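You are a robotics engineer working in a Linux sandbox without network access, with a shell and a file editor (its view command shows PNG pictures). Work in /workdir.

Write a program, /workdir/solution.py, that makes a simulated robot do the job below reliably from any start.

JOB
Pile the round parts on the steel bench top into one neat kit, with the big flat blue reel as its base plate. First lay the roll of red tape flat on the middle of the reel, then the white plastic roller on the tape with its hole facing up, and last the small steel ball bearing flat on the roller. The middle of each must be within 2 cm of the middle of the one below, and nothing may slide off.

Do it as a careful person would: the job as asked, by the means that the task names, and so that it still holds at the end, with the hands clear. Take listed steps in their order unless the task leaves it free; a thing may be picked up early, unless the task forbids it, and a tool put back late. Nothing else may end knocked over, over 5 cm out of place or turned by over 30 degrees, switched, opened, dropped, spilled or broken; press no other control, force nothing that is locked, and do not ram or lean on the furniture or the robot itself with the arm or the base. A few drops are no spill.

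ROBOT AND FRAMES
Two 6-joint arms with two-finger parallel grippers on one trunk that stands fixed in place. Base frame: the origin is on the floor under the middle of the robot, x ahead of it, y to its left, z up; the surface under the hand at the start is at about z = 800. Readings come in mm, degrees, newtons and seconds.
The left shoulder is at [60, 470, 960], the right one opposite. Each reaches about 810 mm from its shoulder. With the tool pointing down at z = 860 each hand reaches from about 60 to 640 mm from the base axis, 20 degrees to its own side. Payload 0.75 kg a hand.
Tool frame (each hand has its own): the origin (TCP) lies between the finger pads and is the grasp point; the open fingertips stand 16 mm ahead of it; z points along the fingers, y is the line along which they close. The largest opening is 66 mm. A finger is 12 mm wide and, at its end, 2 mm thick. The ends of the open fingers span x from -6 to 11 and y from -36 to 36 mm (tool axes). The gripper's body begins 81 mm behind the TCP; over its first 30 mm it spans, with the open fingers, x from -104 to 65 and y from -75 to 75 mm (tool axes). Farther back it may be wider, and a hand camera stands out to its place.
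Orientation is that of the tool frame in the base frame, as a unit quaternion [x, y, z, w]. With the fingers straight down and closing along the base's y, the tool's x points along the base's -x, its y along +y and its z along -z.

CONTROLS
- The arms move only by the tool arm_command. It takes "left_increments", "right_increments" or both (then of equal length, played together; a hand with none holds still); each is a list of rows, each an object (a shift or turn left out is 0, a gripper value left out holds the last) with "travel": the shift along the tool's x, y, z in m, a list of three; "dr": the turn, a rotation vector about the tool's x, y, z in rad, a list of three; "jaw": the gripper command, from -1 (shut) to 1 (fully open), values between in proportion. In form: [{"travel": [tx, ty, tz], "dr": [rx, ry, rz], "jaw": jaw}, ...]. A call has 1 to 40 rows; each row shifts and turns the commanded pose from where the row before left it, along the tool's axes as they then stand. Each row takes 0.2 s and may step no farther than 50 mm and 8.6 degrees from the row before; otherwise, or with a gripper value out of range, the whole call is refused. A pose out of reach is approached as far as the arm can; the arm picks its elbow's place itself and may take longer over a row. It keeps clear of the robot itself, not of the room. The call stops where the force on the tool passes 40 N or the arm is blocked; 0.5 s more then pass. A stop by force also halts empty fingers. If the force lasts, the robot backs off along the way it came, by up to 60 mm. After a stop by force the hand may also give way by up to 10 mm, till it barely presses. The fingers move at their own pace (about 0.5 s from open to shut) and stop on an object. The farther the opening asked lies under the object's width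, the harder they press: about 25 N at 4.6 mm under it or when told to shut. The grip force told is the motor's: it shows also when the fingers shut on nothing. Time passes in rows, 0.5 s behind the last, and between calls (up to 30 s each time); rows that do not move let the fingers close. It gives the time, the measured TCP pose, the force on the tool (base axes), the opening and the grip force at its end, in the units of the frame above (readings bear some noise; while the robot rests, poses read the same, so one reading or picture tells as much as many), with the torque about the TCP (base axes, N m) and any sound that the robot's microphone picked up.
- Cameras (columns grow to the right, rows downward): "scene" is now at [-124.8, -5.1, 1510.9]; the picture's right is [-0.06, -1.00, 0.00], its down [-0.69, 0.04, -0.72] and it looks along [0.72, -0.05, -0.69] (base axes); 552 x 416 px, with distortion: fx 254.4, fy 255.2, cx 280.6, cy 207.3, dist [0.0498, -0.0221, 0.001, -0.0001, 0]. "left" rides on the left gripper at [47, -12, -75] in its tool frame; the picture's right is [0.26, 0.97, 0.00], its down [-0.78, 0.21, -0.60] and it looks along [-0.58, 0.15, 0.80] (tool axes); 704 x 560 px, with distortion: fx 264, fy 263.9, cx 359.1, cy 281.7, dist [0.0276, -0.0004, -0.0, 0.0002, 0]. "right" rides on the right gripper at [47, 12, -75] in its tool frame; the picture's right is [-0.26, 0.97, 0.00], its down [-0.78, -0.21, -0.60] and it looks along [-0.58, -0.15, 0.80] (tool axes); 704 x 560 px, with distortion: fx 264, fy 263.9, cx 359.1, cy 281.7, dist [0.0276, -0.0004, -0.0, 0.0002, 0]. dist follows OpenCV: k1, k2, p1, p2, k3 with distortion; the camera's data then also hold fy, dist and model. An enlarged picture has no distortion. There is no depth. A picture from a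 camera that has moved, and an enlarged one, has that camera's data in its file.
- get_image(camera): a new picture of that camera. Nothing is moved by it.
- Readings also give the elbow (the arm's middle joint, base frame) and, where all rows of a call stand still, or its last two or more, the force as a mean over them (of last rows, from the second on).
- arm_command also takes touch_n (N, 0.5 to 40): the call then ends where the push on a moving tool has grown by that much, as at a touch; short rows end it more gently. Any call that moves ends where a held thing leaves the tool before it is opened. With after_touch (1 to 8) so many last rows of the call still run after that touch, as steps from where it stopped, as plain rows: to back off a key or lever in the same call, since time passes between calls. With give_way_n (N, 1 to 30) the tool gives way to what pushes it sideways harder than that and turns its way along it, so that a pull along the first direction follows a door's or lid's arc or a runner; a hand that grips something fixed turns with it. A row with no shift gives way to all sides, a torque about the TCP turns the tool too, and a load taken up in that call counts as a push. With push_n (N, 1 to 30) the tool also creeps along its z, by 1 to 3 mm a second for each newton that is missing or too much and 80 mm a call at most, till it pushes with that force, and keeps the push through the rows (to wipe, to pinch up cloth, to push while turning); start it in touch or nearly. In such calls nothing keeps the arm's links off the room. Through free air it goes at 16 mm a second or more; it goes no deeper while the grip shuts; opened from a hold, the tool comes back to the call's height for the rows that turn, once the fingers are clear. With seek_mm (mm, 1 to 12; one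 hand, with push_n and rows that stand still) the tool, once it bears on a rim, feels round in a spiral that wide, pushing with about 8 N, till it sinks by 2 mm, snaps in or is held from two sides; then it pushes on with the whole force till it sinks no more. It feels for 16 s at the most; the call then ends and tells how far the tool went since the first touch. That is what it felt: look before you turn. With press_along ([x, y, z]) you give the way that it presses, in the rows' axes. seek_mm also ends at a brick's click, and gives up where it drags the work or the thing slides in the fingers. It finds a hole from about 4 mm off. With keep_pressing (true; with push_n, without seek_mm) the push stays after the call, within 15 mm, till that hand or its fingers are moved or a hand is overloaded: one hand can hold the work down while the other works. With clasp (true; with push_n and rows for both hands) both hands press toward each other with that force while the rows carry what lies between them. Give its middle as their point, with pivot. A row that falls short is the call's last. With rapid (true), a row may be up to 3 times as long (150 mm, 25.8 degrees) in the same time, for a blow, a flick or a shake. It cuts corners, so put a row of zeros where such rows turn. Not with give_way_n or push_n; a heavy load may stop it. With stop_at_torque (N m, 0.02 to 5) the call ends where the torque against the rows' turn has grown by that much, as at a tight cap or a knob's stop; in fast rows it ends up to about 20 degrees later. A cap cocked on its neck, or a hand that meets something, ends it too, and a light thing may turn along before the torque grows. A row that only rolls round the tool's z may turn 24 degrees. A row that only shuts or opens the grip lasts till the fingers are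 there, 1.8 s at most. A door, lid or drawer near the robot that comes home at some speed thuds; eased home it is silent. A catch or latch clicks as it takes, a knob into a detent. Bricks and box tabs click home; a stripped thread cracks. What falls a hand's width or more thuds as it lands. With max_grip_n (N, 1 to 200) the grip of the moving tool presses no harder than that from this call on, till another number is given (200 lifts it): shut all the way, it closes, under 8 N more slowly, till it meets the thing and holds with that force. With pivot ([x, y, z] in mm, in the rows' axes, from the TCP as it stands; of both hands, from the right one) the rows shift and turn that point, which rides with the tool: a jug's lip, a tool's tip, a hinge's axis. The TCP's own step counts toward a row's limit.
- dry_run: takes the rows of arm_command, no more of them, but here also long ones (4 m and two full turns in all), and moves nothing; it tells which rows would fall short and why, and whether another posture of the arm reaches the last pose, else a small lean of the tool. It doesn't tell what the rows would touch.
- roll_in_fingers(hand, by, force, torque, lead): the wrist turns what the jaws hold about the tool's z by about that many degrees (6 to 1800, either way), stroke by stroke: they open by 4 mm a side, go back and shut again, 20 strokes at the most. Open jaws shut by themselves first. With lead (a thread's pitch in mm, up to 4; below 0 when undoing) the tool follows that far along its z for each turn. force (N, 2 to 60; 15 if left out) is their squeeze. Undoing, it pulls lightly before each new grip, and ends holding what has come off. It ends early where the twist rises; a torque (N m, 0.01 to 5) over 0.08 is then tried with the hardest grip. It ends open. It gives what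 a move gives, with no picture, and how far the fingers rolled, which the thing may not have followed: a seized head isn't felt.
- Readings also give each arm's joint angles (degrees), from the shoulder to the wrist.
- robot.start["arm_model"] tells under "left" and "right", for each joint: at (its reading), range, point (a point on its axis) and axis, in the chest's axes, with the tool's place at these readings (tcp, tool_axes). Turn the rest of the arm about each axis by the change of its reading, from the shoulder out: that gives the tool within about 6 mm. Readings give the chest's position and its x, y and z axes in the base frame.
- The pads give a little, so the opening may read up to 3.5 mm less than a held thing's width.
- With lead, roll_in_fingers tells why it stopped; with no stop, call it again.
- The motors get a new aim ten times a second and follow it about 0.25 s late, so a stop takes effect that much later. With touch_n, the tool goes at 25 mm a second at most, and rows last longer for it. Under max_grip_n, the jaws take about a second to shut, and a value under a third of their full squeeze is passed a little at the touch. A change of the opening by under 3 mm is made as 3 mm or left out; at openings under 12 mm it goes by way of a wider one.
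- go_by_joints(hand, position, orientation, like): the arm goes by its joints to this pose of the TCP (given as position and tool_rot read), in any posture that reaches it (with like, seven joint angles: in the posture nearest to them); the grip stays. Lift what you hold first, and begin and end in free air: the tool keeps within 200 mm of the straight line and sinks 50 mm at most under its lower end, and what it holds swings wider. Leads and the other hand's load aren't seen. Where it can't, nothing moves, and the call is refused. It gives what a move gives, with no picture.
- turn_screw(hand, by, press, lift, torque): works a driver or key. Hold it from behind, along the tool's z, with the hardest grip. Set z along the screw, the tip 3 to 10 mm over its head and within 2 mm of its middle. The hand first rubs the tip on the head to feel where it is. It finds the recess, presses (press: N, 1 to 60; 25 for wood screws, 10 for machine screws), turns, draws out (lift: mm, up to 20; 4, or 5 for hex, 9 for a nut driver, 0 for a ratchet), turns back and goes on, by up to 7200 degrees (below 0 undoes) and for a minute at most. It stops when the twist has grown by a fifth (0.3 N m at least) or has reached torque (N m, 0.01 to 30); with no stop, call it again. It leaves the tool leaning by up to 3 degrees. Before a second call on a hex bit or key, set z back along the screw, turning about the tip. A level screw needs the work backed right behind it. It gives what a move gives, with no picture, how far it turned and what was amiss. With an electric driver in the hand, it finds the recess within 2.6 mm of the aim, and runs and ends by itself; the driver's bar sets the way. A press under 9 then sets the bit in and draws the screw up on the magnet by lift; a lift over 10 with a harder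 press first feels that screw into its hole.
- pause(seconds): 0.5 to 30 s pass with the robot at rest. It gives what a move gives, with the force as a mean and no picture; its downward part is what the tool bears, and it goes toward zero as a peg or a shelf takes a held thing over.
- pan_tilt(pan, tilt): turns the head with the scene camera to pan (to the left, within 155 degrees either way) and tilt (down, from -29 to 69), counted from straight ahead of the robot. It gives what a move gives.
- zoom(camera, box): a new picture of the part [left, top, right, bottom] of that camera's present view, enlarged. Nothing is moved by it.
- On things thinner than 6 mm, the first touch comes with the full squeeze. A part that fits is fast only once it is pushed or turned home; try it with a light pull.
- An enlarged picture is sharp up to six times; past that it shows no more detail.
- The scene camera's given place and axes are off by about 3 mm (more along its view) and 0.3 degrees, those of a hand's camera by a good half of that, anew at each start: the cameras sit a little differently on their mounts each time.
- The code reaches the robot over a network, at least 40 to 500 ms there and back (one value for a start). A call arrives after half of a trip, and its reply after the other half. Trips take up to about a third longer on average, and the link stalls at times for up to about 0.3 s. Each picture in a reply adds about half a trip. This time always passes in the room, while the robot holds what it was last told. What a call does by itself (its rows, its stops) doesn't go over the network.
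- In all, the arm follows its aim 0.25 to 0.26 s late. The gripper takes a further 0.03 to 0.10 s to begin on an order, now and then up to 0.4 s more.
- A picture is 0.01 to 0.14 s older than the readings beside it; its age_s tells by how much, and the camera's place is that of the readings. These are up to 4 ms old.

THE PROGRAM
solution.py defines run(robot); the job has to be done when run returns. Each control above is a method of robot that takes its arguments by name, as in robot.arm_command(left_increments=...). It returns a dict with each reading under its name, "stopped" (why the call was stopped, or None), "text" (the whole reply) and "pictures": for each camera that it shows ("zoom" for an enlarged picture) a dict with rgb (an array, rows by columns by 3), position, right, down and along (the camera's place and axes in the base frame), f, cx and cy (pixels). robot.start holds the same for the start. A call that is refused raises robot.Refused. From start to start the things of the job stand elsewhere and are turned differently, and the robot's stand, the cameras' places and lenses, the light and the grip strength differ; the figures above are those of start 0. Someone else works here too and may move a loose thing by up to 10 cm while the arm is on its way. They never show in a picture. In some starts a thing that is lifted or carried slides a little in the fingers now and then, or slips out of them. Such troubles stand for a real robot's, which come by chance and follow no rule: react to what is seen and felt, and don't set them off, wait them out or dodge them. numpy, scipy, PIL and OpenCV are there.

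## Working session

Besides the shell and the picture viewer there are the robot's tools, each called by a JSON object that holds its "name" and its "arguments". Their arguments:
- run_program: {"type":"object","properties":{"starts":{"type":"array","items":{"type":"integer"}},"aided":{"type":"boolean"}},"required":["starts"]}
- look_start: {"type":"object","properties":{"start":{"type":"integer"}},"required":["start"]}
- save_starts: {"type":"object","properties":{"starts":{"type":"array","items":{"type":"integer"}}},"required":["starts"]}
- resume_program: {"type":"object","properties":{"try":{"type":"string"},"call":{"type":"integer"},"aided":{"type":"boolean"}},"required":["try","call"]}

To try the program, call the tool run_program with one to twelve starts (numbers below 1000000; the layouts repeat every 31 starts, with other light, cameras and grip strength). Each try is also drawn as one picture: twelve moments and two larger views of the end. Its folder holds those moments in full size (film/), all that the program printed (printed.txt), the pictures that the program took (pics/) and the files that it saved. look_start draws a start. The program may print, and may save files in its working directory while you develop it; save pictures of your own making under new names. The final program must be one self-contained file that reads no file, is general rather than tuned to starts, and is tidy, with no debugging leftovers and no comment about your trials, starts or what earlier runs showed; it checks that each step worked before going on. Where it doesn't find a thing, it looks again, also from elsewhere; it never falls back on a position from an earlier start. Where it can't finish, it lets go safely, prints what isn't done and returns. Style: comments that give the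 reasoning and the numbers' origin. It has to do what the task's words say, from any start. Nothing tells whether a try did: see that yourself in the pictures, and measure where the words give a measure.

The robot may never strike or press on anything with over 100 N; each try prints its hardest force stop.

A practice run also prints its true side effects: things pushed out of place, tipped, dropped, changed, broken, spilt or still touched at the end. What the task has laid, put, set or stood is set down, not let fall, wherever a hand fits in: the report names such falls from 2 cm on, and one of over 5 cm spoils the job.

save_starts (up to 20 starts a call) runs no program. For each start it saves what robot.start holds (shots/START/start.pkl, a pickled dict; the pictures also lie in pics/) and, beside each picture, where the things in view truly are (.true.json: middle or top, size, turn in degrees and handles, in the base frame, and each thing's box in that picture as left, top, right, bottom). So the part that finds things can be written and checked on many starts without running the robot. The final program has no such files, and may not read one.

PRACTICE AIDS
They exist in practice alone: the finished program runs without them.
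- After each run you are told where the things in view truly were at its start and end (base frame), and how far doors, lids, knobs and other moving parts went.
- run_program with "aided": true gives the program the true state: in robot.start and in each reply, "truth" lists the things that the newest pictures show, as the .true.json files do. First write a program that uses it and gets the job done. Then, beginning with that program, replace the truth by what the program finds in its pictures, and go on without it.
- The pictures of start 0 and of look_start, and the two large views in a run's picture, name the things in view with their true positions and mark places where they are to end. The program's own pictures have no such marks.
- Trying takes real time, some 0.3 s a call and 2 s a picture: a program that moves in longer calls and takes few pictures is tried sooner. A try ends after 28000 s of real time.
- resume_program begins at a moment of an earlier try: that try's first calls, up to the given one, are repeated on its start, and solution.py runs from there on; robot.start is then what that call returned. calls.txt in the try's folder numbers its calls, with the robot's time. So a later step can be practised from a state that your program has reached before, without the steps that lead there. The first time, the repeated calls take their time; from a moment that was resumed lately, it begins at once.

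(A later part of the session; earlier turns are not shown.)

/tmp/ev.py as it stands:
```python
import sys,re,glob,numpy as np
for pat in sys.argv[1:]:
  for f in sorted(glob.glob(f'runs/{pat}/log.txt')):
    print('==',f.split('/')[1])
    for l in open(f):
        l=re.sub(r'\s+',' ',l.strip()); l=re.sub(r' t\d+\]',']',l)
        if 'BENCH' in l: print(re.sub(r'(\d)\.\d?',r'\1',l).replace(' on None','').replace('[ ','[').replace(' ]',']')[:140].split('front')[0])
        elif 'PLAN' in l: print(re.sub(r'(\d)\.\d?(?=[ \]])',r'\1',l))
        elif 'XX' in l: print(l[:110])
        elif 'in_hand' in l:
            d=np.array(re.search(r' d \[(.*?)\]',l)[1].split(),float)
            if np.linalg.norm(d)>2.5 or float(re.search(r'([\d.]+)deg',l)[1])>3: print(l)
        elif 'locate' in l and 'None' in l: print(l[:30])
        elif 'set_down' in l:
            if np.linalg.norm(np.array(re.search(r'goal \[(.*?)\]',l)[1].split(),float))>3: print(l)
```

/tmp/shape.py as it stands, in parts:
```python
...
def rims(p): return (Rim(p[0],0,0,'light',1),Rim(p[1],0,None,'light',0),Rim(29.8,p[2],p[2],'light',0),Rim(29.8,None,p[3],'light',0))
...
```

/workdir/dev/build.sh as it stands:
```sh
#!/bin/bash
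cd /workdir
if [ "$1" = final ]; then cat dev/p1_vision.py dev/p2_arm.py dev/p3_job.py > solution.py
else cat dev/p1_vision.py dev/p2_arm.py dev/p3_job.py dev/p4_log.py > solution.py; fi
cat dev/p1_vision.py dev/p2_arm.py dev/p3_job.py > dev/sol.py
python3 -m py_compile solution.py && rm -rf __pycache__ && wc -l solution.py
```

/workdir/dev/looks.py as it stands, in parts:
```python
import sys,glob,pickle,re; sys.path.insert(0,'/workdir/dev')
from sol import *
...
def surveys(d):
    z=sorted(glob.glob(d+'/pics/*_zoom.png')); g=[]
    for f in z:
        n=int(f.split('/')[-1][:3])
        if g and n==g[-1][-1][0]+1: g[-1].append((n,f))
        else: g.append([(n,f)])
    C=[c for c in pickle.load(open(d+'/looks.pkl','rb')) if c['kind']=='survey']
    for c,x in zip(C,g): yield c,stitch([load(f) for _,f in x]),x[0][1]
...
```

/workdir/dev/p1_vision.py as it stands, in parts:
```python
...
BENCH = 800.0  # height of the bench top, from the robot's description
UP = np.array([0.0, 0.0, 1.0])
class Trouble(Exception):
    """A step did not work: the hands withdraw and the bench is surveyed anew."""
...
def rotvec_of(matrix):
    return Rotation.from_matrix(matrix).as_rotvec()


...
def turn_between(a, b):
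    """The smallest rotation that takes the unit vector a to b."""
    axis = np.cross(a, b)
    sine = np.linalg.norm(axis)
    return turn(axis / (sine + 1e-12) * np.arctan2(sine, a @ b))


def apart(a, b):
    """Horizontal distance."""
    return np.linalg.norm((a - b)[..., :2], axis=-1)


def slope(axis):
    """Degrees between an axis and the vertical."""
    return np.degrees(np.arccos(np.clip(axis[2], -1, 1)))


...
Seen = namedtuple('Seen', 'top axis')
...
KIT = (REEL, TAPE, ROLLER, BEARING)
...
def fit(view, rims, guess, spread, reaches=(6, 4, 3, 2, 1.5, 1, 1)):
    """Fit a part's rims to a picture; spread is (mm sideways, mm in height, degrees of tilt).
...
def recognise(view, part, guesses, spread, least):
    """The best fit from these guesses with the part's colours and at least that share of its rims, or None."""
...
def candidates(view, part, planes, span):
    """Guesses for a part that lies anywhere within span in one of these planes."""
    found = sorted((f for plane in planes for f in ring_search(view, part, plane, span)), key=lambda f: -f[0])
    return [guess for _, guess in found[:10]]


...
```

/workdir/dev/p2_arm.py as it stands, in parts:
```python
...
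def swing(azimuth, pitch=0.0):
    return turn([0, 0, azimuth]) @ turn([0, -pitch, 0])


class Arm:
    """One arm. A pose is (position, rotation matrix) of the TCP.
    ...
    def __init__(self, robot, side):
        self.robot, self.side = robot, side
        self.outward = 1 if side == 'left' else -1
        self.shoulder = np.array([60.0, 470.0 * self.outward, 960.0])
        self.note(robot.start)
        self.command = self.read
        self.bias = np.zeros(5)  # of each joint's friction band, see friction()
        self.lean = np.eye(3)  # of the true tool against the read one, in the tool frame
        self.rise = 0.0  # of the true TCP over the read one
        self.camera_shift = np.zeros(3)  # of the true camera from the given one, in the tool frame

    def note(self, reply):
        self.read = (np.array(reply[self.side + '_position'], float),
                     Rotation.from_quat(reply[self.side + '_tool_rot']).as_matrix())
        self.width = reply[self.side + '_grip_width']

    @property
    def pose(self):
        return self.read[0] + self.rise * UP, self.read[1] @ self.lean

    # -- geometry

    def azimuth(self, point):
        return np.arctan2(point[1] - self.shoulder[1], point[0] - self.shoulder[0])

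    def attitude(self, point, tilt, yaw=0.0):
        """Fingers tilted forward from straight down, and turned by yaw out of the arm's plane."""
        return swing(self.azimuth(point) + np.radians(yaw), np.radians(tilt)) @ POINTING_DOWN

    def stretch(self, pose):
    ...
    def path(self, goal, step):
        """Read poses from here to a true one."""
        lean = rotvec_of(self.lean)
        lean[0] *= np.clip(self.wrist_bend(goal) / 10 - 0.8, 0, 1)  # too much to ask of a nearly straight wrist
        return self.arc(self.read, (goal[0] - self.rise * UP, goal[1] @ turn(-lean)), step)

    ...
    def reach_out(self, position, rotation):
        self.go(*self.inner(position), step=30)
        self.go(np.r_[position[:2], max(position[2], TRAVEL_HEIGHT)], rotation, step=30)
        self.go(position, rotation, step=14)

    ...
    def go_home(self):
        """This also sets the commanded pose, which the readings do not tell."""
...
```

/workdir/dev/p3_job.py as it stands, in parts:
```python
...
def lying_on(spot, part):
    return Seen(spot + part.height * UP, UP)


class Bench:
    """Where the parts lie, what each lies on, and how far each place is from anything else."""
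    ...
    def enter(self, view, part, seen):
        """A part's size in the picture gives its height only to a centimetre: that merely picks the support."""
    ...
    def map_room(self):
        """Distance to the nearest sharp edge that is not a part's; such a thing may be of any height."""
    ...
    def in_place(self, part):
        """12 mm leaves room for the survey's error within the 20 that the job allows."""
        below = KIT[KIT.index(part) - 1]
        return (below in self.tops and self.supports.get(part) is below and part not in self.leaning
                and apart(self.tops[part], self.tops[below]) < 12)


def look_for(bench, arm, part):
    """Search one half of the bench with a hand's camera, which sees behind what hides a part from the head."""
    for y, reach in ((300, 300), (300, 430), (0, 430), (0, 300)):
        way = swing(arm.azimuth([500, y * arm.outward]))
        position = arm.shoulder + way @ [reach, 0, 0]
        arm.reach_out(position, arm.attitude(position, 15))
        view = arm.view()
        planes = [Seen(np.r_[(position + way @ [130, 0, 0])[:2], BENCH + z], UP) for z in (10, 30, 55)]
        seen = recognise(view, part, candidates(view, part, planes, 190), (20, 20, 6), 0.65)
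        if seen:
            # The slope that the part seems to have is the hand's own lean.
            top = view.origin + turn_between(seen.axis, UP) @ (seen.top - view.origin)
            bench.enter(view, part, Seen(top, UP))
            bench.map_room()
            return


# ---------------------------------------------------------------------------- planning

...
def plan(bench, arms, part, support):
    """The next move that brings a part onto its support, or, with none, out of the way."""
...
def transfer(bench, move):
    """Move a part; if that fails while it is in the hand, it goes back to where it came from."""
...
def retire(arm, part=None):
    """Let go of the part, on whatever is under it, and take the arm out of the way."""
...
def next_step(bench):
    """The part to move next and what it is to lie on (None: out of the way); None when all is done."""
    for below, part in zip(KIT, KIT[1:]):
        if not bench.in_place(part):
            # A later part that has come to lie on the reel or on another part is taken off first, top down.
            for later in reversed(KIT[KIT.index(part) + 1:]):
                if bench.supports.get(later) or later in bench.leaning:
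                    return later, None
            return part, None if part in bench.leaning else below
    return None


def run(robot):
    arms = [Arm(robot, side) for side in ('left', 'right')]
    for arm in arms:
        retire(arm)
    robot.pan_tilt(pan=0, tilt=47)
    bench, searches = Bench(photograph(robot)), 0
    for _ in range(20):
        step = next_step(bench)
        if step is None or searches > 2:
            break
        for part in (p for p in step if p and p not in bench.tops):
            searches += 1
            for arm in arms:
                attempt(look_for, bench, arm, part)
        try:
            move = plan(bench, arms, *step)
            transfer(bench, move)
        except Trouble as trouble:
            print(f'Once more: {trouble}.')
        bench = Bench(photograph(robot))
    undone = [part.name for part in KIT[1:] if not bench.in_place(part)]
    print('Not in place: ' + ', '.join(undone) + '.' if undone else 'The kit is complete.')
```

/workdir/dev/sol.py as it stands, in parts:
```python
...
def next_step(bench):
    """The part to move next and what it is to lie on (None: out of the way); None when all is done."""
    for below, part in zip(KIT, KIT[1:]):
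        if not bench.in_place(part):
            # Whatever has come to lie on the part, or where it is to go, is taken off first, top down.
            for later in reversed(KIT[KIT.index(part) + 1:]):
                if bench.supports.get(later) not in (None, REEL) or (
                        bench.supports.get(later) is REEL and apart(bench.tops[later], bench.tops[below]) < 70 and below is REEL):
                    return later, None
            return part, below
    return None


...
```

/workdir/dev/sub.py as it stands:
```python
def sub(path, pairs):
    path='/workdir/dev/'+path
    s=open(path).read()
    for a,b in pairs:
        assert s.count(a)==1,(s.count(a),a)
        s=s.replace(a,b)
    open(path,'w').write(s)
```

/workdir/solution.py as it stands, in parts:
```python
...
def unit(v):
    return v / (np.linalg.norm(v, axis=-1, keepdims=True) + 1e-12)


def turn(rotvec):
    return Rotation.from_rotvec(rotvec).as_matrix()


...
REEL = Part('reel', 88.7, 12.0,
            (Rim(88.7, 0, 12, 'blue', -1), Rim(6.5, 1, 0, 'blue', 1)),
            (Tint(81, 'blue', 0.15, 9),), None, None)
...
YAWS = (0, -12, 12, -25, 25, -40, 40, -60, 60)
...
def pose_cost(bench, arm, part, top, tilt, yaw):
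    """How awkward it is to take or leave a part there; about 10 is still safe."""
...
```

```bash
cd /workdir/dev; cat > /tmp/e4.py <<'EOF'
import sys; sys.path.insert(0,'/workdir/dev')
from sub import sub
s=open('/workdir/dev/p3_job.py').read()
a=s.index('def run(robot):')
s=s[:a]+'''def look_for(bench, arms, part):
    """Search the bench with the hands' cameras, which see behind what hides a part from the head."""
    for arm in arms:
        try:
            for y, reach in ((300, 300), (300, 430), (0, 430), (0, 300)):
                way = swing(arm.azimuth([500, y * arm.outward]))
                position = arm.shoulder + way @ [reach, 0, 0]
                arm.reach_out(position, arm.attitude(position, 15))
                view = arm.view()
                planes = [Seen(np.r_[(position + way @ [130, 0, 0])[:2], BENCH + z], UP) for z in (10, 30, 55)]
                seen = recognise(view, part, candidates(view, part, planes, 190), (20, 20, 6), 0.65)
                if seen:
                    # The slope that the part seems to have is the hand's own lean.
                    top = view.origin + turn_between(seen.axis, UP) @ (seen.top - view.origin)
                    bench.enter(view, part, Seen(top, UP))
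                    bench.map_room()
                    return
        finally:
            retire(arm)
    raise Trouble(f'the {part.name} is not to be seen')


def run(robot):
    arms = [Arm(robot, side) for side in ('left', 'right')]
    for arm in arms:
        try:
            arm.go_home()
        except Trouble:
            retire(arm)
    robot.pan_tilt(pan=0, tilt=47)
    bench, dead_ends = Bench(photograph(robot)), 0
    # Three moves do it, or six if each part has to change hands; the rest is for mishaps.
    for _ in range(20):
        step, move = next_step(bench), None
        if step is None or dead_ends == 3:
            break
        try:
            for part in step:
                if part and part not in bench.tops:
                    look_for(bench, arms, part)
            move = plan(bench, arms, *step)
            transfer(bench, move)
        except Trouble as trouble:
            print(f'Once more: {trouble}.')
        if move:
            retire(move.arm, move.part)
        bench, dead_ends = Bench(photograph(robot)), 0 if move else dead_ends + 1
    undone = [part.name for part in KIT[1:] if not bench.in_place(part)]
    print(f'Not in place: {", ".join(undone)}.' if undone else 'The kit is complete.')
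'''
a=s.index('def look_for(bench, arm, part):'); b=s.index('# ---------------------------------------------------------------------------- planning')
s=s[:a]+s[b:]
s=s.replace("return part, None if part in bench.leaning else below","return part, below")
open('/workdir/dev/p3_job.py','w').write(s)
sub('p2_arm.py',[
("""from the given one, in the tool frame
""","""from the given one, in the tool frame
        self.failures = []  # (part, place, attitude) of each grasp or set-down that did not work
"""),
("""    # -- geometry
""","""    def failed_at(self, part, place):
        return [attitude for what, where, attitude in self.failures if what is part and apart(where, place) < 25]

    # -- geometry
"""),
])
EOF
python3 /tmp/e4.py
cat > p4_log.py <<'EOF'


# ---- development logging
import sys, time, pickle
np.set_printoptions(precision=1, suppress=True, linewidth=220)
_LOG = open('log.txt', 'w')
_N = [0]
_T = [0]
def L(*a):
    print(f'[{_N[0]} t{_T[0]:.0f}]', *a, file=_LOG, flush=True)

class _Robot:
    def __init__(self, robot):
        self._r = robot; self.start = robot.start; self.Refused = robot.Refused
    def __getattr__(self, name):
        f = getattr(self._r, name)
        def call(**kw):
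            _N[0] += 1
            r = f(**kw)
            _T[0] = r.get('t', _T[0]); self.last = r
            if r.get('truth'): self.truth = r['truth']
            odd = [l for l in r['text'].split('\n') if l.strip() and not l.startswith(('t: ', 'left_', 'right_', 'chest', 'head pan', 'left joints', 'right joints'))]
            if odd and name in ('arm_command', 'go_by_joints'):
                L('   !!', name, ' | '.join(odd)[:300])
            return r
        return call

def _wrap(owner, name, after):
    f = getattr(owner, name)
    def g(*a, **k):
        try:
            r = f(*a, **k)
        except Trouble as e:
            L('  XX', name, e); raise
        after(r, *a, **k); return r
    setattr(owner, name, g)

_GOAL = [None]
def _follow(r, arm, poses):
    p, R = poses[-1]; F = swing(arm.azimuth(p)); rep = arm.robot.last; _GOAL[0] = p
    L(f"   {arm.side[0]} go {p.round()} err {(arm.read[0]-p)@F} ang {np.degrees(rotvec_of(arm.read[1]@R.T))@F} F {(np.array(rep[arm.side+'_contact_force'])@F).round()} q {np.round(rep[arm.side+'_joint angles'])[3:6]} bias {np.degrees(arm.bias)} w {arm.width}")
_wrap(Arm, 'follow', _follow)
_wrap(Arm, 'locate', lambda r, arm, view, part, known, span: L(f"  locate {part.name} {None if r is None else r.top} d {None if r is None else (r.top-known.top)[:2]} tcp-top {None if r is None else (arm.pose[0]-r.top)@swing(arm.azimuth(r.top))} lean {np.degrees(rotvec_of(arm.lean))} rise {arm.rise:.1f} cam {arm.camera_shift}"))
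_wrap(Arm, 'jaw', lambda r, arm, v: L('  jaw', v, arm.width, arm.read[0]))
class _G:
    def __getattr__(self, k): return globals()[k]
    def __setattr__(self, k, v): globals()[k] = v
_g = _G()
_wrap(_g, 'in_hand', lambda r, arm, view, part, held: L('  in_hand', r.top, (100*r.axis).round(), 'd', r.top-held.top, f'{np.degrees(np.arccos(min(1,r.axis@held.axis))):.1f}deg'))
_wrap(_g, 'plan', lambda m, *a: L('PLAN', m.arm.side, m.part.name, f'cost {m.cost:.1f} tilt', m.tilt, 'yaws', m.pick_yaw, m.place_yaw, m.support and m.support.name, m.spot))
_wrap(_g, 'pick', lambda *a: None)
_wrap(_g, 'look_for', lambda r, b, arms, part: L('  XX look_for found', part.name, b.tops[part]))
_wrap(_g, 'set_down', lambda r, arm, part, depth: L('  set_down: off goal', arm.read[0]-_GOAL[0]+12*UP))
_wrap(Bench, '__init__', lambda r, b, *a: L('BENCH', *[f"{p.name} {t} on {b.supports[p] and b.supports[p].name}{' LEAN ' + str((100*b.leaning[p]).round()) if p in b.leaning else ''};" for p, t in b.tops.items()], 'front', b.front))
_C = []
_K = dict(hand=-1, survey=-1)
_v0 = Arm.view
def _v1(arm):
    _K['hand'] += 1
    return _v0(arm)
Arm.view = _v1
def _keep(kind, robot, view, **k):
    _C.append(dict(kind=kind, n=dict(_K), call=_N[0], origin=view.origin.copy(), axes=view.axes.copy(), truth=getattr(robot, 'truth', None), **k)); pickle.dump(_C, open('looks.pkl', 'wb'))
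_l0 = Arm.locate
def _l1(arm, view, part, known, *a, **k):
    _keep('locate', arm.robot, view, part=part.name, known=tuple(known.top), axis=known.axis, a=a)
    return _l0(arm, view, part, known, *a, **k)
Arm.locate = _l1
_i0 = in_hand
def in_hand(arm, view, part, held):
    _keep('held', arm.robot, view, part=part.name, held=tuple(held), pose=arm.pose)
    return _i0(arm, view, part, held)
_p0 = photograph
def photograph(robot, *a):
    _K['survey'] += 1
    view = _p0(robot, *a)
    _keep('survey', robot, view)
    return view
def _rec(r, view, part, guesses, spread, least=0.6):
    if r is not None:
        L('     rec', part.name, least, 'shares', (100 * fit(view, part.rims, r, spread, (1,))[1]).round(), r.top, f'{slope(r.axis):.1f}deg')
    else:
        L('     rec', part.name, least, 'NONE')
_wrap(_g, 'recognise', _rec)
_wrap(_g, 'track', _rec)
_run = run
def run(robot):
    _run(_Robot(robot))
EOF
./build.sh; cd ..; cat > /tmp/t9.py <<'EOF'
import sys,time; sys.path.insert(0,'dev')
from looks import *
f0=sol.fit; SH=[]
def f1(view,rims,*a,**k):
    r=f0(view,rims,*a,**k)
    if len(rims)==1: SH.append((rims[0].radius,r[1][0]))
    return r
sol.fit=f1
for d in sorted(sum((glob.glob(f'runs/{p}') for p in sys.argv[1:]),[])):
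    row=[]
    for c,v,f in list(surveys(d))[-2:]:
        SH.clear(); b=Bench(v); T={t['name'].split()[-1]:np.array(t['middle']) for t in c['truth'] or [] if 'middle' in t}
        best={r:max(s for q,s in SH if q==r) for r,_ in SH}
        e=[f"{p.name[:2]}{np.round(((b.tops[p]-b.tops[q])-(T[p.name]-T[q.name]))[:2]).astype(int)}" for q,p in zip(KIT,KIT[1:]) if b.supports.get(p) is q and p.name in T and q.name in T]
        row.append(f"{[int(100*x) for x in best.values()]} {' '.join(e)}")
    print(d[5:],' | '.join(row))
EOF
time python3 /tmp/t9.py '011_*' '012_*'
```

```text
1108 solution.py
011_start0 [100]  | [100, 85] 
011_start1 [100]  | [100, 91] 
011_start10 [100]  | [100, 97] 
011_start11 [100]  | [100, 100] 
011_start12 [100]  | [100, 97] 
011_start2 []  | [] 
011_start4 [100]  | [100, 100] 
011_start5 [100]  | [100, 85] 
011_start6 [100]  | [100, 88] 
011_start7 [100]  | [100, 91] 
011_start8 [97]  | [100, 79] 
011_start9 [100]  | [100, 91] 
012_start13 [100]  | [100, 88] 
012_start14 [100]  | [100, 97] 
012_start15 [100]  | [100, 100] 
012_start16 [100]  | [100, 97] 
012_start17 [100]  | [100, 97] 
012_start18 [100]  | [100, 88] 
012_start19 [100]  | [100, 88] 
012_start2 [100]  | [100, 91] 
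012_start20 [100]  | [100, 80] 
012_start21 [100]  | [100, 85] 
012_start22 [100]  | [100, 94] 
012_start23 [100]  | [100, 88] 
real	1m36.265s
user	1m34.856s
sys	0m3.988s
```

```bash
cd /workdir; wc -l dev/p*.py; cat > dev/p5_lean.py <<'EOF'

# ---- practice only: first leave each part on the reel's edge, so that it leans
_plan0 = plan
_done = set()
def plan(bench, arms, part, support):
    m = _plan0(bench, arms, part, support)
    if m.support and part not in _done and part not in bench.leaning:
        rng = np.random.default_rng(int(abs(bench.tops[REEL][0] * 100)) + KIT.index(part))
        toward = unit((bench.tops[part] - bench.tops[REEL]) * [1, 1, 0])
        for _ in range(30):
            spot = bench.tops[REEL] + turn([0, 0, rng.uniform(-1.0, 1.0)]) @ toward * (88.7 + part.radius * rng.uniform(0.25, 0.7))
            c, yaw = min((pose_cost(bench, m.arm, part, lying_on(spot, part), m.tilt, y), y) for y in YAWS)
            if c < 15 and spot[0] > bench.front + 45 and all(apart(spot, t) > part.radius + p.radius + 10 for p, t in bench.tops.items() if p not in (part, REEL)):
                _done.add(part); L('PLAN lean at', spot)
                return m._replace(support=None, spot=spot, place_yaw=yaw)
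    return m
EOF
dev/build.sh; cat dev/p5_lean.py >> solution.py
```

```text
  287 dev/p1_vision.py
  276 dev/p2_arm.py
  457 dev/p3_job.py
   88 dev/p4_log.py
 1108 total
1108 solution.py
```

{"name": "run_program", "arguments": {"starts": [25,26,27,28,30], "aided": true}}

```text
start 25: the program ran to its end; ended at 155 s after 124 calls; force stops 1, the hardest at 40 N; side effects: none; picture: runs/013_start25/film.png
truly, at the start (base frame, mm): insulating tape middle [616.0, -276.0, 809.0], turned -56.0 degrees; component reel middle [471.0, 77.0, 806.0], turned 160.0 degrees; idler roller middle [423.0, 255.0, 815.0], turned 98.0 degrees; ball bearing middle [440.0, -147.0, 806.0], turned 81.0 degrees; paste stencil middle [499.0, -745.0, 810.0], turned 90.0 degrees
truly, at the end (base frame, mm): insulating tape middle [646.0, 2.0, 809.0], turned -7.0 degrees; component reel middle [471.0, 77.0, 806.0], turned 160.0 degrees; idler roller middle [423.0, 255.0, 815.0], turned 98.0 degrees; ball bearing middle [440.0, -147.0, 806.0], turned 81.0 degrees; tension gauge power switch middle [913.0, 80.0, 855.0], turned to 0.0 degrees (shut 0.0, open 90.0); tension gauge middle [940.0, 80.0, 870.0], turned -90.0 degrees; solder bar middle [423.0, -209.0, 612.0], turned -87.0 degrees; bars drawer middle [529.0, -300.0, 633.0], slid to 0.0 (shut 0.0, open 363.0); solder bar middle [421.0, -390.0, 612.0], turned -88.0 degrees; open paste jar middle [574.0, 480.0, 833.0], turned -90.0 degrees; viscometer power switch middle [696.0, 480.0, 846.0], turned to 0.0 degrees (shut 0.0, open 90.0)
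truly, parts that move: spatulas drawer slides from 0 (shut) to 363 (open) mm: 0 at the start, 0 to 0 on the way, 0 at the end; viscometer power switch turns from 0 (shut) to 90 (open) degrees: 0 at the start, 0 to 0 on the way, 0 at the end; bars drawer slides from 0 (shut) to 363 (open) mm: 0 at the start, 0 to 0 on the way, 0 at the end; tension gauge power switch turns from 0 (shut) to 90 (open) degrees: 0 at the start, 0 to 0 on the way, 0 at the end
Once more: the tape is no longer where it was.
Once more: the hand does not settle at the tape.
Withdrawing once more: the left arm did not get there.
Withdrawing once more: the left arm did not get there.
Withdrawing once more: the left arm did not get there.
Once more: the hand does not settle at the tape.
Withdrawing once more: the right arm stopped in row 4 (right hand): the force on the tool passed its limit at 40 N (the readings are from after the stop); the commanded pose is now the measured one.
Withdrawing once more: the right arm did not get there.
Withdrawing once more: the right arm did not get there.
Once more: the right arm did not get there.
Withdrawing once more: the right arm did not get there.
Withdrawing once more: the right arm did not get there.
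Withdrawing once more: the right arm did not get there.
Once more: there is no safe way to move the tape.
Once more: there is no safe way to move the tape.
Once more: there is no safe way to move the tape.
Not in place: tape, roller, bearing.

start 26: the program ran to its end; ended at 271 s after 180 calls; force stops 0; side effects: none; picture: runs/013_start26/film.png
truly, at the start (base frame, mm): insulating tape middle [469.0, -184.0, 809.0], turned 26.0 degrees; component reel middle [539.0, -8.0, 806.0], turned -28.0 degrees; idler roller middle [340.0, 112.0, 815.0], turned 157.0 degrees; ball bearing middle [325.0, -296.0, 806.0], turned 138.0 degrees; bars drawer middle [479.0, -300.0, 633.0], slid to 0.0 (shut 0.0, open 363.0); open paste jar middle [460.0, 418.0, 833.0], turned -90.0 degrees; solder bar middle [373.0, -209.0, 612.0], turned -87.0 degrees; solder bar middle [371.0, -390.0, 612.0], turned -88.0 degrees
truly, at the end (base frame, mm): insulating tape middle [540.0, -8.0, 821.0], turned 12.0 degrees; component reel middle [539.0, -8.0, 806.0], turned -27.0 degrees; idler roller middle [540.0, -9.0, 846.0], turned 112.0 degrees; ball bearing middle [541.0, -9.0, 867.0], turned -119.0 degrees; lid middle [450.0, 658.0, 868.0], turned -80.0 degrees; open paste jar middle [460.0, 418.0, 833.0], turned -90.0 degrees; solder paste jar middle [450.0, 658.0, 836.0], turned -80.0 degrees; lid middle [420.0, 778.0, 868.0], turned -105.0 degrees; paste stencil middle [449.0, -745.0, 810.0], turned 90.0 degrees; solder paste jar middle [420.0, 778.0, 836.0], turned -105.0 degrees; viscometer power switch middle [646.0, 480.0, 846.0], turned to 0.0 degrees (shut 0.0, open 90.0); paste spatula middle [370.0, 595.0, 613.0], turned -96.0 degrees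; spatulas drawer middle [479.0, 600.0, 633.0], slid to 0.0 (shut 0.0, open 363.0); solder bar middle [371.0, -390.0, 612.0], turned -88.0 degrees; viscometer spindle middle [740.0, 480.0, 1047.0], turned to 0.0 degrees (shut 0.0, open 360.0); paste stencil middle [750.0, -621.0, 1040.0], turned -90.0 degrees
truly, parts that move: bars drawer slides from 0 (shut) to 363 (open) mm: 0 at the start, 0 to 0 on the way, 0 at the end; viscometer power switch turns from 0 (shut) to 90 (open) degrees: 0 at the start, 0 to 0 on the way, 0 at the end; spatulas drawer slides from 0 (shut) to 363 (open) mm: 0 at the start, 0 to 0 on the way, 0 at the end; viscometer spindle turns from 0 (shut) to 360 (open) degrees: 0 at the start, 0 to 0 on the way, 0 at the end; tension gauge power switch turns from 0 (shut) to 90 (open) degrees: 0 at the start, 0 to 0 on the way, 0 at the end; paste mixer start button slides from 0 (shut) to 4 (open) mm: -0 at the start, -0 to -0 on the way, -0 at the end
Once more: the roller is no longer where it was.
The kit is complete.

start 27: the program ran to its end; ended at 256 s after 174 calls; force stops 0; side effects: none; picture: runs/013_start27/film.png
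truly, at the start (base frame, mm): insulating tape middle [613.0, -264.0, 809.0], turned 92.0 degrees; component reel middle [365.0, -124.0, 806.0], turned 88.0 degrees; idler roller middle [350.0, 23.0, 815.0], turned -62.0 degrees; ball bearing middle [363.0, -361.0, 806.0], turned 169.0 degrees; solder bar middle [373.0, -259.0, 612.0], turned -87.0 degrees; bars drawer middle [479.0, -350.0, 633.0], slid to 0.0 (shut 0.0, open 363.0); solder bar middle [371.0, -440.0, 612.0], turned -88.0 degrees; open paste jar middle [460.0, 393.0, 833.0], turned -90.0 degrees
truly, at the end (base frame, mm): insulating tape middle [367.0, -122.0, 821.0], turned 115.0 degrees; component reel middle [365.0, -124.0, 806.0], turned 88.0 degrees; idler roller middle [364.0, -122.0, 846.0], turned -113.0 degrees; ball bearing middle [366.0, -121.0, 867.0], turned -96.0 degrees; lid middle [450.0, 633.0, 868.0], turned -80.0 degrees; solder paste jar middle [450.0, 633.0, 836.0], turned -80.0 degrees; open paste jar middle [460.0, 393.0, 833.0], turned -90.0 degrees; lid middle [420.0, 753.0, 868.0], turned -105.0 degrees; solder paste jar middle [420.0, 753.0, 836.0], turned -105.0 degrees; paste stencil middle [449.0, -795.0, 810.0], turned 90.0 degrees; viscometer power switch middle [646.0, 430.0, 846.0], turned to 0.0 degrees (shut 0.0, open 90.0); solder bar middle [371.0, -440.0, 612.0], turned -88.0 degrees; paste spatula middle [370.0, 545.0, 613.0], turned -96.0 degrees; spatulas drawer middle [479.0, 550.0, 633.0], slid to 0.0 (shut 0.0, open 363.0); bars drawer middle [479.0, -350.0, 633.0], slid to 0.0 (shut 0.0, open 363.0); viscometer spindle middle [740.0, 430.0, 1047.0], turned to 0.0 degrees (shut 0.0, open 360.0)
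truly, parts that move: bars drawer slides from 0 (shut) to 363 (open) mm: 0 at the start, 0 to 0 on the way, 0 at the end; viscometer power switch turns from 0 (shut) to 90 (open) degrees: 0 at the start, 0 to 0 on the way, 0 at the end; paste mixer start button slides from 0 (shut) to 4 (open) mm: -0 at the start, -0 to -0 on the way, -0 at the end; spatulas drawer slides from 0 (shut) to 363 (open) mm: 0 at the start, 0 to 0 on the way, 0 at the end; viscometer spindle turns from 0 (shut) to 360 (open) degrees: 0 at the start, 0 to 0 on the way, 0 at the end; tension gauge power switch turns from 0 (shut) to 90 (open) degrees: 0 at the start, 0 to 0 on the way, 0 at the end
Once more: the tape is no longer where it was.
The kit is complete.

start 28: the program ran to its end; ended at 267 s after 193 calls; force stops 0; side effects: none; picture: runs/013_start28/film.png
truly, at the start (base frame, mm): insulating tape middle [476.0, -241.0, 809.0], turned 25.0 degrees; component reel middle [500.0, 64.0, 806.0], turned -178.0 degrees; idler roller middle [424.0, 250.0, 815.0], turned 43.0 degrees; ball bearing middle [397.0, -85.0, 806.0], turned 121.0 degrees; paste stencil middle [449.0, -695.0, 810.0], turned 90.0 degrees; open paste jar middle [433.0, 530.0, 833.0], turned -90.0 degrees
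truly, at the end (base frame, mm): insulating tape middle [498.0, 62.0, 821.0], turned 35.0 degrees; component reel middle [500.0, 64.0, 806.0], turned -178.0 degrees; idler roller middle [499.0, 62.0, 846.0], turned 34.0 degrees; ball bearing middle [499.0, 60.0, 867.0], turned 111.0 degrees; open paste jar middle [433.0, 530.0, 833.0], turned -90.0 degrees; paste stencil middle [449.0, -695.0, 810.0], turned 90.0 degrees; lid middle [423.0, 770.0, 868.0], turned -80.0 degrees; solder paste jar middle [423.0, 770.0, 836.0], turned -80.0 degrees; viscometer power switch middle [646.0, 530.0, 846.0], turned to 0.0 degrees (shut 0.0, open 90.0); paste spatula middle [369.0, 645.0, 613.0], turned -95.0 degrees; lid middle [393.0, 890.0, 868.0], turned -105.0 degrees; spatulas drawer middle [479.0, 650.0, 633.0], slid to 0.0 (shut 0.0, open 363.0); viscometer spindle middle [740.0, 530.0, 1047.0], turned to 0.0 degrees (shut 0.0, open 360.0); solder paste jar middle [393.0, 890.0, 836.0], turned -105.0 degrees; solder bar middle [372.0, -340.0, 612.0], turned -88.0 degrees; paste stencil middle [750.0, -570.0, 1040.0], turned -90.0 degrees
truly, parts that move: viscometer power switch turns from 0 (shut) to 90 (open) degrees: 0 at the start, 0 to 0 on the way, 0 at the end; spatulas drawer slides from 0 (shut) to 363 (open) mm: 0 at the start, 0 to 0 on the way, 0 at the end; viscometer spindle turns from 0 (shut) to 360 (open) degrees: 0 at the start, 0 to 0 on the way, 0 at the end; bars drawer slides from 0 (shut) to 363 (open) mm: 0 at the start, 0 to 0 on the way, 0 at the end; tension gauge power switch turns from 0 (shut) to 90 (open) degrees: 0 at the start, 0 to 0 on the way, 0 at the end
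The kit is complete.

start 30: the program ran to its end; ended at 323 s after 262 calls; force stops 0; side effects: none; picture: runs/013_start30/film.png
truly, at the start (base frame, mm): insulating tape middle [439.0, -252.0, 809.0], turned -123.0 degrees; component reel middle [512.0, 96.0, 806.0], turned 143.0 degrees; idler roller middle [547.0, 303.0, 815.0], turned -166.0 degrees; ball bearing middle [449.0, -146.0, 806.0], turned -125.0 degrees; open paste jar middle [508.0, 480.0, 833.0], turned -90.0 degrees; solder bar middle [373.0, -209.0, 612.0], turned -87.0 degrees; bars drawer middle [479.0, -300.0, 633.0], slid to 0.0 (shut 0.0, open 363.0); viscometer power switch middle [646.0, 480.0, 846.0], turned to 0.0 degrees (shut 0.0, open 90.0)
truly, at the end (base frame, mm): insulating tape middle [514.0, 95.0, 821.0], turned -91.0 degrees; component reel middle [512.0, 96.0, 806.0], turned 143.0 degrees; idler roller middle [514.0, 96.0, 846.0], turned 173.0 degrees; ball bearing middle [515.0, 94.0, 867.0], turned -42.0 degrees; open paste jar middle [508.0, 480.0, 833.0], turned -90.0 degrees; lid middle [498.0, 720.0, 868.0], turned -80.0 degrees; solder paste jar middle [498.0, 720.0, 836.0], turned -80.0 degrees; paste stencil middle [449.0, -745.0, 810.0], turned 90.0 degrees; viscometer power switch middle [646.0, 480.0, 846.0], turned to 0.0 degrees (shut 0.0, open 90.0); lid middle [468.0, 840.0, 868.0], turned -105.0 degrees; paste spatula middle [370.0, 595.0, 613.0], turned -96.0 degrees; solder paste jar middle [468.0, 840.0, 836.0], turned -105.0 degrees; solder bar middle [371.0, -390.0, 612.0], turned -88.0 degrees; spatulas drawer middle [479.0, 600.0, 633.0], slid to 0.0 (shut 0.0, open 363.0); viscometer spindle middle [740.0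, 480.0, 1047.0], turned to 0.0 degrees (shut 0.0, open 360.0); paste stencil middle [750.0, -621.0, 1040.0], turned -90.0 degrees
truly, parts that move: bars drawer slides from 0 (shut) to 363 (open) mm: 0 at the start, 0 to 0 on the way, 0 at the end; viscometer power switch turns from 0 (shut) to 90 (open) degrees: 0 at the start, 0 to 0 on the way, 0 at the end; spatulas drawer slides from 0 (shut) to 363 (open) mm: 0 at the start, 0 to 0 on the way, 0 at the end; viscometer spindle turns from 0 (shut) to 360 (open) degrees: 0 at the start, 0 to 0 on the way, 0 at the end; paste mixer start button slides from 0 (shut) to 4 (open) mm: -0 at the start, -0 to -0 on the way, -0 at the end; tension gauge power switch turns from 0 (shut) to 90 (open) degrees: 0 at the start, 0 to 0 on the way, 0 at the end; viscometer head slides from 0 (shut) to 56 (open) mm: 0 at the start, 0 to 0 on the way, 0 at the end
Once more: the tape is no longer where it was.
The kit is complete.
```

```bash
cd /workdir; cat > /tmp/show.sh <<'EOF'
#!/bin/bash
awk -v a=$2 -v b=$3 '{n=substr($1,2)+0; if(n>=a&&n<=b) print}' /workdir/runs/$1/log.txt | grep -v "rec .* 0.7 " | sed 's/ ang .* F / F /; s/  */ /g; s/ cam .*//' | cut -c1-${4:-150}
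EOF
chmod +x /tmp/show.sh; python3 /tmp/ev.py 013_start25 | cut -c1-150; /tmp/show.sh 013_start25 54 110 | grep -v " rec "
```

```text
== 013_start25
[7] BENCH reel [467 78 812]; tape [609 -274 819]; roller [420 257 830]; bearing [434 -145 812]; 
[7] PLAN right tape cost 4 tilt 42 yaws -25 0 reel [467 78 812 ]
[7] PLAN lean at [537 0 812 ]
[41] BENCH reel [467 78 812]; tape [544 2 826] LEAN [19 -18 96]; roller [420 257 830]; bearing [434 -145 812]; 
[41] PLAN right tape cost 3 tilt 42 yaws 0 0 reel [467 78 812 ]
[45] locate tape None d None t
[45] XX pick the tape is no longer where it was
[54] BENCH reel [467 78 812]; tape [641 2 819]; roller [420 257 830]; bearing [434 -145 812]; 
[54] PLAN left tape cost 51 tilt 46 yaws 0 -40 reel [467 78 812 ]
[67] XX pick the hand does not settle at the tape
[68] XX follow the left arm did not get there
[69] XX follow the left arm did not get there
[70] XX follow the left arm did not get there
[74] BENCH reel [467 78 812]; tape [641 2 819]; roller [420 256 830]; bearing [434 -145 812]; 
[74] PLAN right tape cost 73 tilt 46 yaws 12 0 reel [467 78 812 ]
[89] XX pick the hand does not settle at the tape
[93] XX follow the right arm stopped in row 4 (right hand): the force on the tool passed its limit at 40 N (th
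[95] XX follow the right arm did not get there
[97] XX follow the right arm did not get there
[101] BENCH reel [467 78 812]; tape [641 2 819]; roller [420 257 830]; bearing [434 -145 812]; 
[101] PLAN right tape cost 77 tilt 46 yaws 0 0 reel [467 78 812 ]
[102] XX follow the right arm did not get there
[102] XX pick the right arm did not get there
[104] XX follow the right arm did not get there
[106] XX follow the right arm did not get there
[108] XX follow the right arm did not get there
[112] BENCH reel [467 78 812]; tape [641 2 819]; roller [420 257 830]; bearing [434 -145 812]; 
[112] XX plan there is no safe way to move the tape
[116] BENCH reel [467 78 812]; tape [641 2 819]; roller [420 257 830]; bearing [434 -145 812]; 
[116] XX plan there is no safe way to move the tape
[120] BENCH reel [467 78 812]; tape [641 2 819]; roller [420 257 830]; bearing [434 -145 812]; 
[120] XX plan there is no safe way to move the tape
[124] BENCH reel [467 78 812]; tape [641 2 819]; roller [420 257 830]; bearing [434 -145 812]; 
[54 t68] BENCH reel [467.2 78.3 812. ] on None; tape [641.3 2.5 819. ] on None; roller [420.6 257. 830. ] on None; bearing [ 434.5 -145.8 812. ] on No
[54 t68] PLAN left tape cost 51.1 tilt 46 yaws 0 -40 reel [467.2 78.3 812. ]
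[55 t76] l go [294. 282. 960.] err [-2.6 1. -4.9] F [-1. 2. 4.] q [129. -0. 53.] bias [0. 0. 0. 0. 0.] w 66.0
[56 t79] l go [611. 27. 940.] err [-2.4 -1.2 -5.5] F [-30. 0. -2.] q [48. -0. 38.] bias [0.1 0. 0.4 0. 0. ] w 66.0
[57 t81] l go [611. 27. 870.] err [-0.5 1.3 -4.1] F [ 4. -2. 4.] q [53. 1. 28.] bias [-0. 0.2 0.5 0. -0.2] w 66.0
[58 t81] locate tape [648.1 4.5 819. ] d [6.8 2. ] tcp-top [-43.1 -4.2 48.9] lean [-0.1 -0.9 0.1] rise 1.6
[59 t83] l go [627. 22. 845.] err [ 0.4 -0.5 -2.1] F [-32. -1. 2.] q [43. 0. 32.] bias [ 0. 0.4 0.2 0. -0. ] w 66.0
[60 t83] locate tape [648. 4.6 819. ] d [-0.1 0.1] tcp-top [-26.9 -0.5 25.6] lean [-0.1 -1. 0.1] rise 1.9
[61 t85] l go [633. 16. 824.] err [0.6 0.1 0. ] F [-35. 0. 3.] q [36. -0. 33.] bias [ 0. 0.7 -0.4 -0.2 0.5] w 66.0
[62 t85] locate tape [648.1 4.5 819. ] d [ 0.1 -0.1] tcp-top [-18. 0.1 7.2] lean [-0.1 -1. 0.1] rise 1.7
[63 t86] l go [645. 7. 820.] err [-5.1 -0.3 1.6] F [-35. -0. 3.] q [28. 1. 37.] bias [ 0. -2.5 5.9 -0.2 -2.8] w 66.0
[64 t87] !! arm_command left hand out of reach, approached as far as the arm can: row 2 (row 2: joint 2 at its end (1 is at the shoulder); short by 4.
[64 t87] l go [645. 7. 820.] err [-5. -0.2 1.6] F [-17. -1. 3.] q [28. 1. 37.] bias [-0. -7.6 16.2 0.3 -8.1] w 66.0
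[65 t88] l go [645. 7. 820.] err [-6.5 0.8 -3.3] F [34. -0. 0.] q [30. 0. 35.] bias [-0.1 -6.1 9.3 0.6 -5.4] w 66.0
[66 t90] l go [645. 7. 820.] err [-6.7 0.9 -3.4] F [32. 1. 8.] q [32. 0. 33.] bias [ -0.1 -9.3 17.2 0.6 -11. ] w 66.0
[67 t91] l go [645. 7. 820.] err [-11. 0.7 -3. ] F [35. 1. 5.] q [33. 1. 34.] bias [-0.2 -8.5 11.3 0.9 -8.9] w 66.0
[67 t91] XX pick the hand does not settle at the tape
[68 t93] XX follow the left arm did not get there
[69 t94] XX follow the left arm did not get there
[70 t96] XX follow the left arm did not get there
[74 t96] BENCH reel [467.2 78.3 812. ] on None; tape [641.2 2.5 819. ] on None; roller [420.6 256.9 830. ] on None; bearing [ 434.5 -145.8 812. ] on N
[74 t96] PLAN right tape cost 73.2 tilt 46 yaws 12 0 reel [467.2 78.3 812. ]
[75 t103] r go [ 295. -283. 961.] err [ 0.1 -0. -0.2] F [ 0. -2. 7.] q [129. -3. 53.] bias [-0. 0.5 0.3 0.3 0.1] w 66.0
[76 t107] r go [617. -27. 941.] err [-0.4 1.1 3.6] F [-32. 3. -3.] q [44. 14. 41.] bias [-0. 0.2 0.5 0.2 -0.1] w 66.0
[77 t109] r go [617. -27. 872.] err [-0.4 -0.6 -0.1] F [-6. 1. 3.] q [50. 18. 31.] bias [0. 0.2 0.5 0. 0.1] w 66.0
[78 t109] locate tape [642.6 5.9 819. ] d [1.4 3.4] tcp-top [-41.3 -10.2 51.1] lean [-2.9 0.4 2.7] rise -1.4
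[79 t111] r go [625. -16. 848.] err [-1.3 -0.2 0.1] F [-30. 1. 4.] q [44. 15. 31.] bias [-0. -0.1 1.2 0.1 -0.5] w 66.0
[80 t111] locate tape [642.7 5.9 819. ] d [0.1 0. ] tcp-top [-28.3 -5.9 27.1] lean [-2.9 0.2 2.7] rise -1.8
[81 t113] r go [631. -8. 828.] err [-0.7 0.4 1.4] F [-27. 2. 5.] q [36. 14. 33.] bias [ 0. -0.3 1.4 -0.2 -0.4] w 66.0
[82 t113] locate tape [643.7 6. 819. ] d [1. 0.1] tcp-top [-19.5 -2.9 8.6] lean [-2.9 0.2 2.7] rise -1.9
[83 t114] r go [632. -8. 828.] err [ 1.2 -0.8 0.5] F [-35. 2. 4.] q [34. 13. 34.] bias [ 0. -0.1 0.9 0.2 -0.2] w 66.0
[84 t114] locate tape [643.6 5.4 819. ] d [-0.1 -0.6] tcp-top [-16.4 -4.3 8.1] lean [-2.9 0.2 2.7] rise -1.6
[85 t116] !! arm_command right hand out of reach, approached as far as the arm can: row 3 (row 3: joint 2 at its end (1 is at the shoulder); short by 
[85 t116] r go [641. 3. 823.] err [-6.9 -1.5 2.1] F [-6. -0. 3.] q [28. 12. 37.] bias [ 0.1 -4.8 10.2 -0.6 -4.6] w 66.0
[86 t117] r go [641. 3. 823.] err [-6.8 -0.4 1.6] F [34. -3. 4.] q [30. 13. 35.] bias [ 0.1 -4.8 9.8 -1.6 -4.8] w 66.0
[87 t118] r go [641. 3. 823.] err [-7.8 -1.8 1.9] F [33. -2. 5.] q [30. 12. 35.] bias [ 0.2 -4.8 9.8 -1.8 -4.9] w 66.0
[88 t119] r go [641. 3. 823.] err [-8.3 -3.2 2.5] F [28. -4. 6.] q [30. 11. 35.] bias [ 0.2 -4.8 9.5 -1.3 -4.8] w 66.0
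[89 t120] r go [641. 3. 823.] err [-7.7 -2.5 2.9] F [-0. -2. 6.] q [29. 12. 36.] bias [ 0.3 -4.8 9.1 -1.3 -4.5] w 66.0
[89 t120] XX pick the hand does not settle at the tape
[90 t122] r go [632. -10. 866.] err [ 0.2 0.6 -8.5] F [37. -3. -6.] q [33. 11. 38.] bias [ 0.2 -3.8 7.8 -0.8 -3.6] w 66.0
[91 t124] r go [632. -10. 942.] err [-3.4 -0.5 -3.4] F [-34. 1. -4.] q [28. 9. 47.] bias [ 0.2 -6.1 11.1 -0.8 -5.4] w 66.0
[92 t125] jaw 66.0 66.0 [629.4 -12.3 938.3]
[93 t126] !! arm_command stops so far: 1, the hardest at 40 N | stopped in row 4 (right hand): the force on the tool passed its limit at 40 N (the rea
[93 t126] XX follow the right arm stopped in row 4 (right hand): the force on the tool passed its limit at 40 N (the readings are from after the stop)
[94 t127] !! arm_command stops so far: 1, the hardest at 40 N
[94 t127] jaw 66.0 66.0 [623.9 -17.2 931.6]
[95 t131] !! arm_command stops so far: 1, the hardest at 40 N
[95 t131] XX follow the right arm did not get there
[96 t132] !! arm_command stops so far: 1, the hardest at 40 N
[96 t132] jaw 66.0 66.0 [ 325.4 -258.4 982.6]
[97 t133] !! arm_command stops so far: 1, the hardest at 40 N
[97 t133] XX follow the right arm did not get there
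[101 t133] BENCH reel [467.2 78.3 812. ] on None; tape [641.2 2.6 819. ] on None; roller [420.6 257. 830. ] on None; bearing [ 434.5 -145.8 812. ] on 
[101 t133] PLAN right tape cost 77.6 tilt 46 yaws 0 0 reel [467.2 78.3 812. ]
[102 t138] !! arm_command stops so far: 1, the hardest at 40 N
[102 t138] XX follow the right arm did not get there
[102 t138] XX pick the right arm did not get there
[103 t138] !! arm_command stops so far: 1, the hardest at 40 N
[103 t138] jaw 66.0 66.0 [ 323.9 -256.3 984.3]
[104 t140] !! arm_command stops so far: 1, the hardest at 40 N
[104 t140] XX follow the right arm did not get there
[105 t140] !! arm_command stops so far: 1, the hardest at 40 N
[105 t140] jaw 66.0 66.0 [ 324.5 -255.8 985.5]
[106 t142] !! arm_command stops so far: 1, the hardest at 40 N
[106 t142] XX follow the right arm did not get there
[107 t142] !! arm_command stops so far: 1, the hardest at 40 N
[107 t142] jaw 66.0 66.0 [ 325.7 -255.7 984.4]
[108 t144] !! arm_command stops so far: 1, the hardest at 40 N
[108 t144] XX follow the right arm did not get there
```

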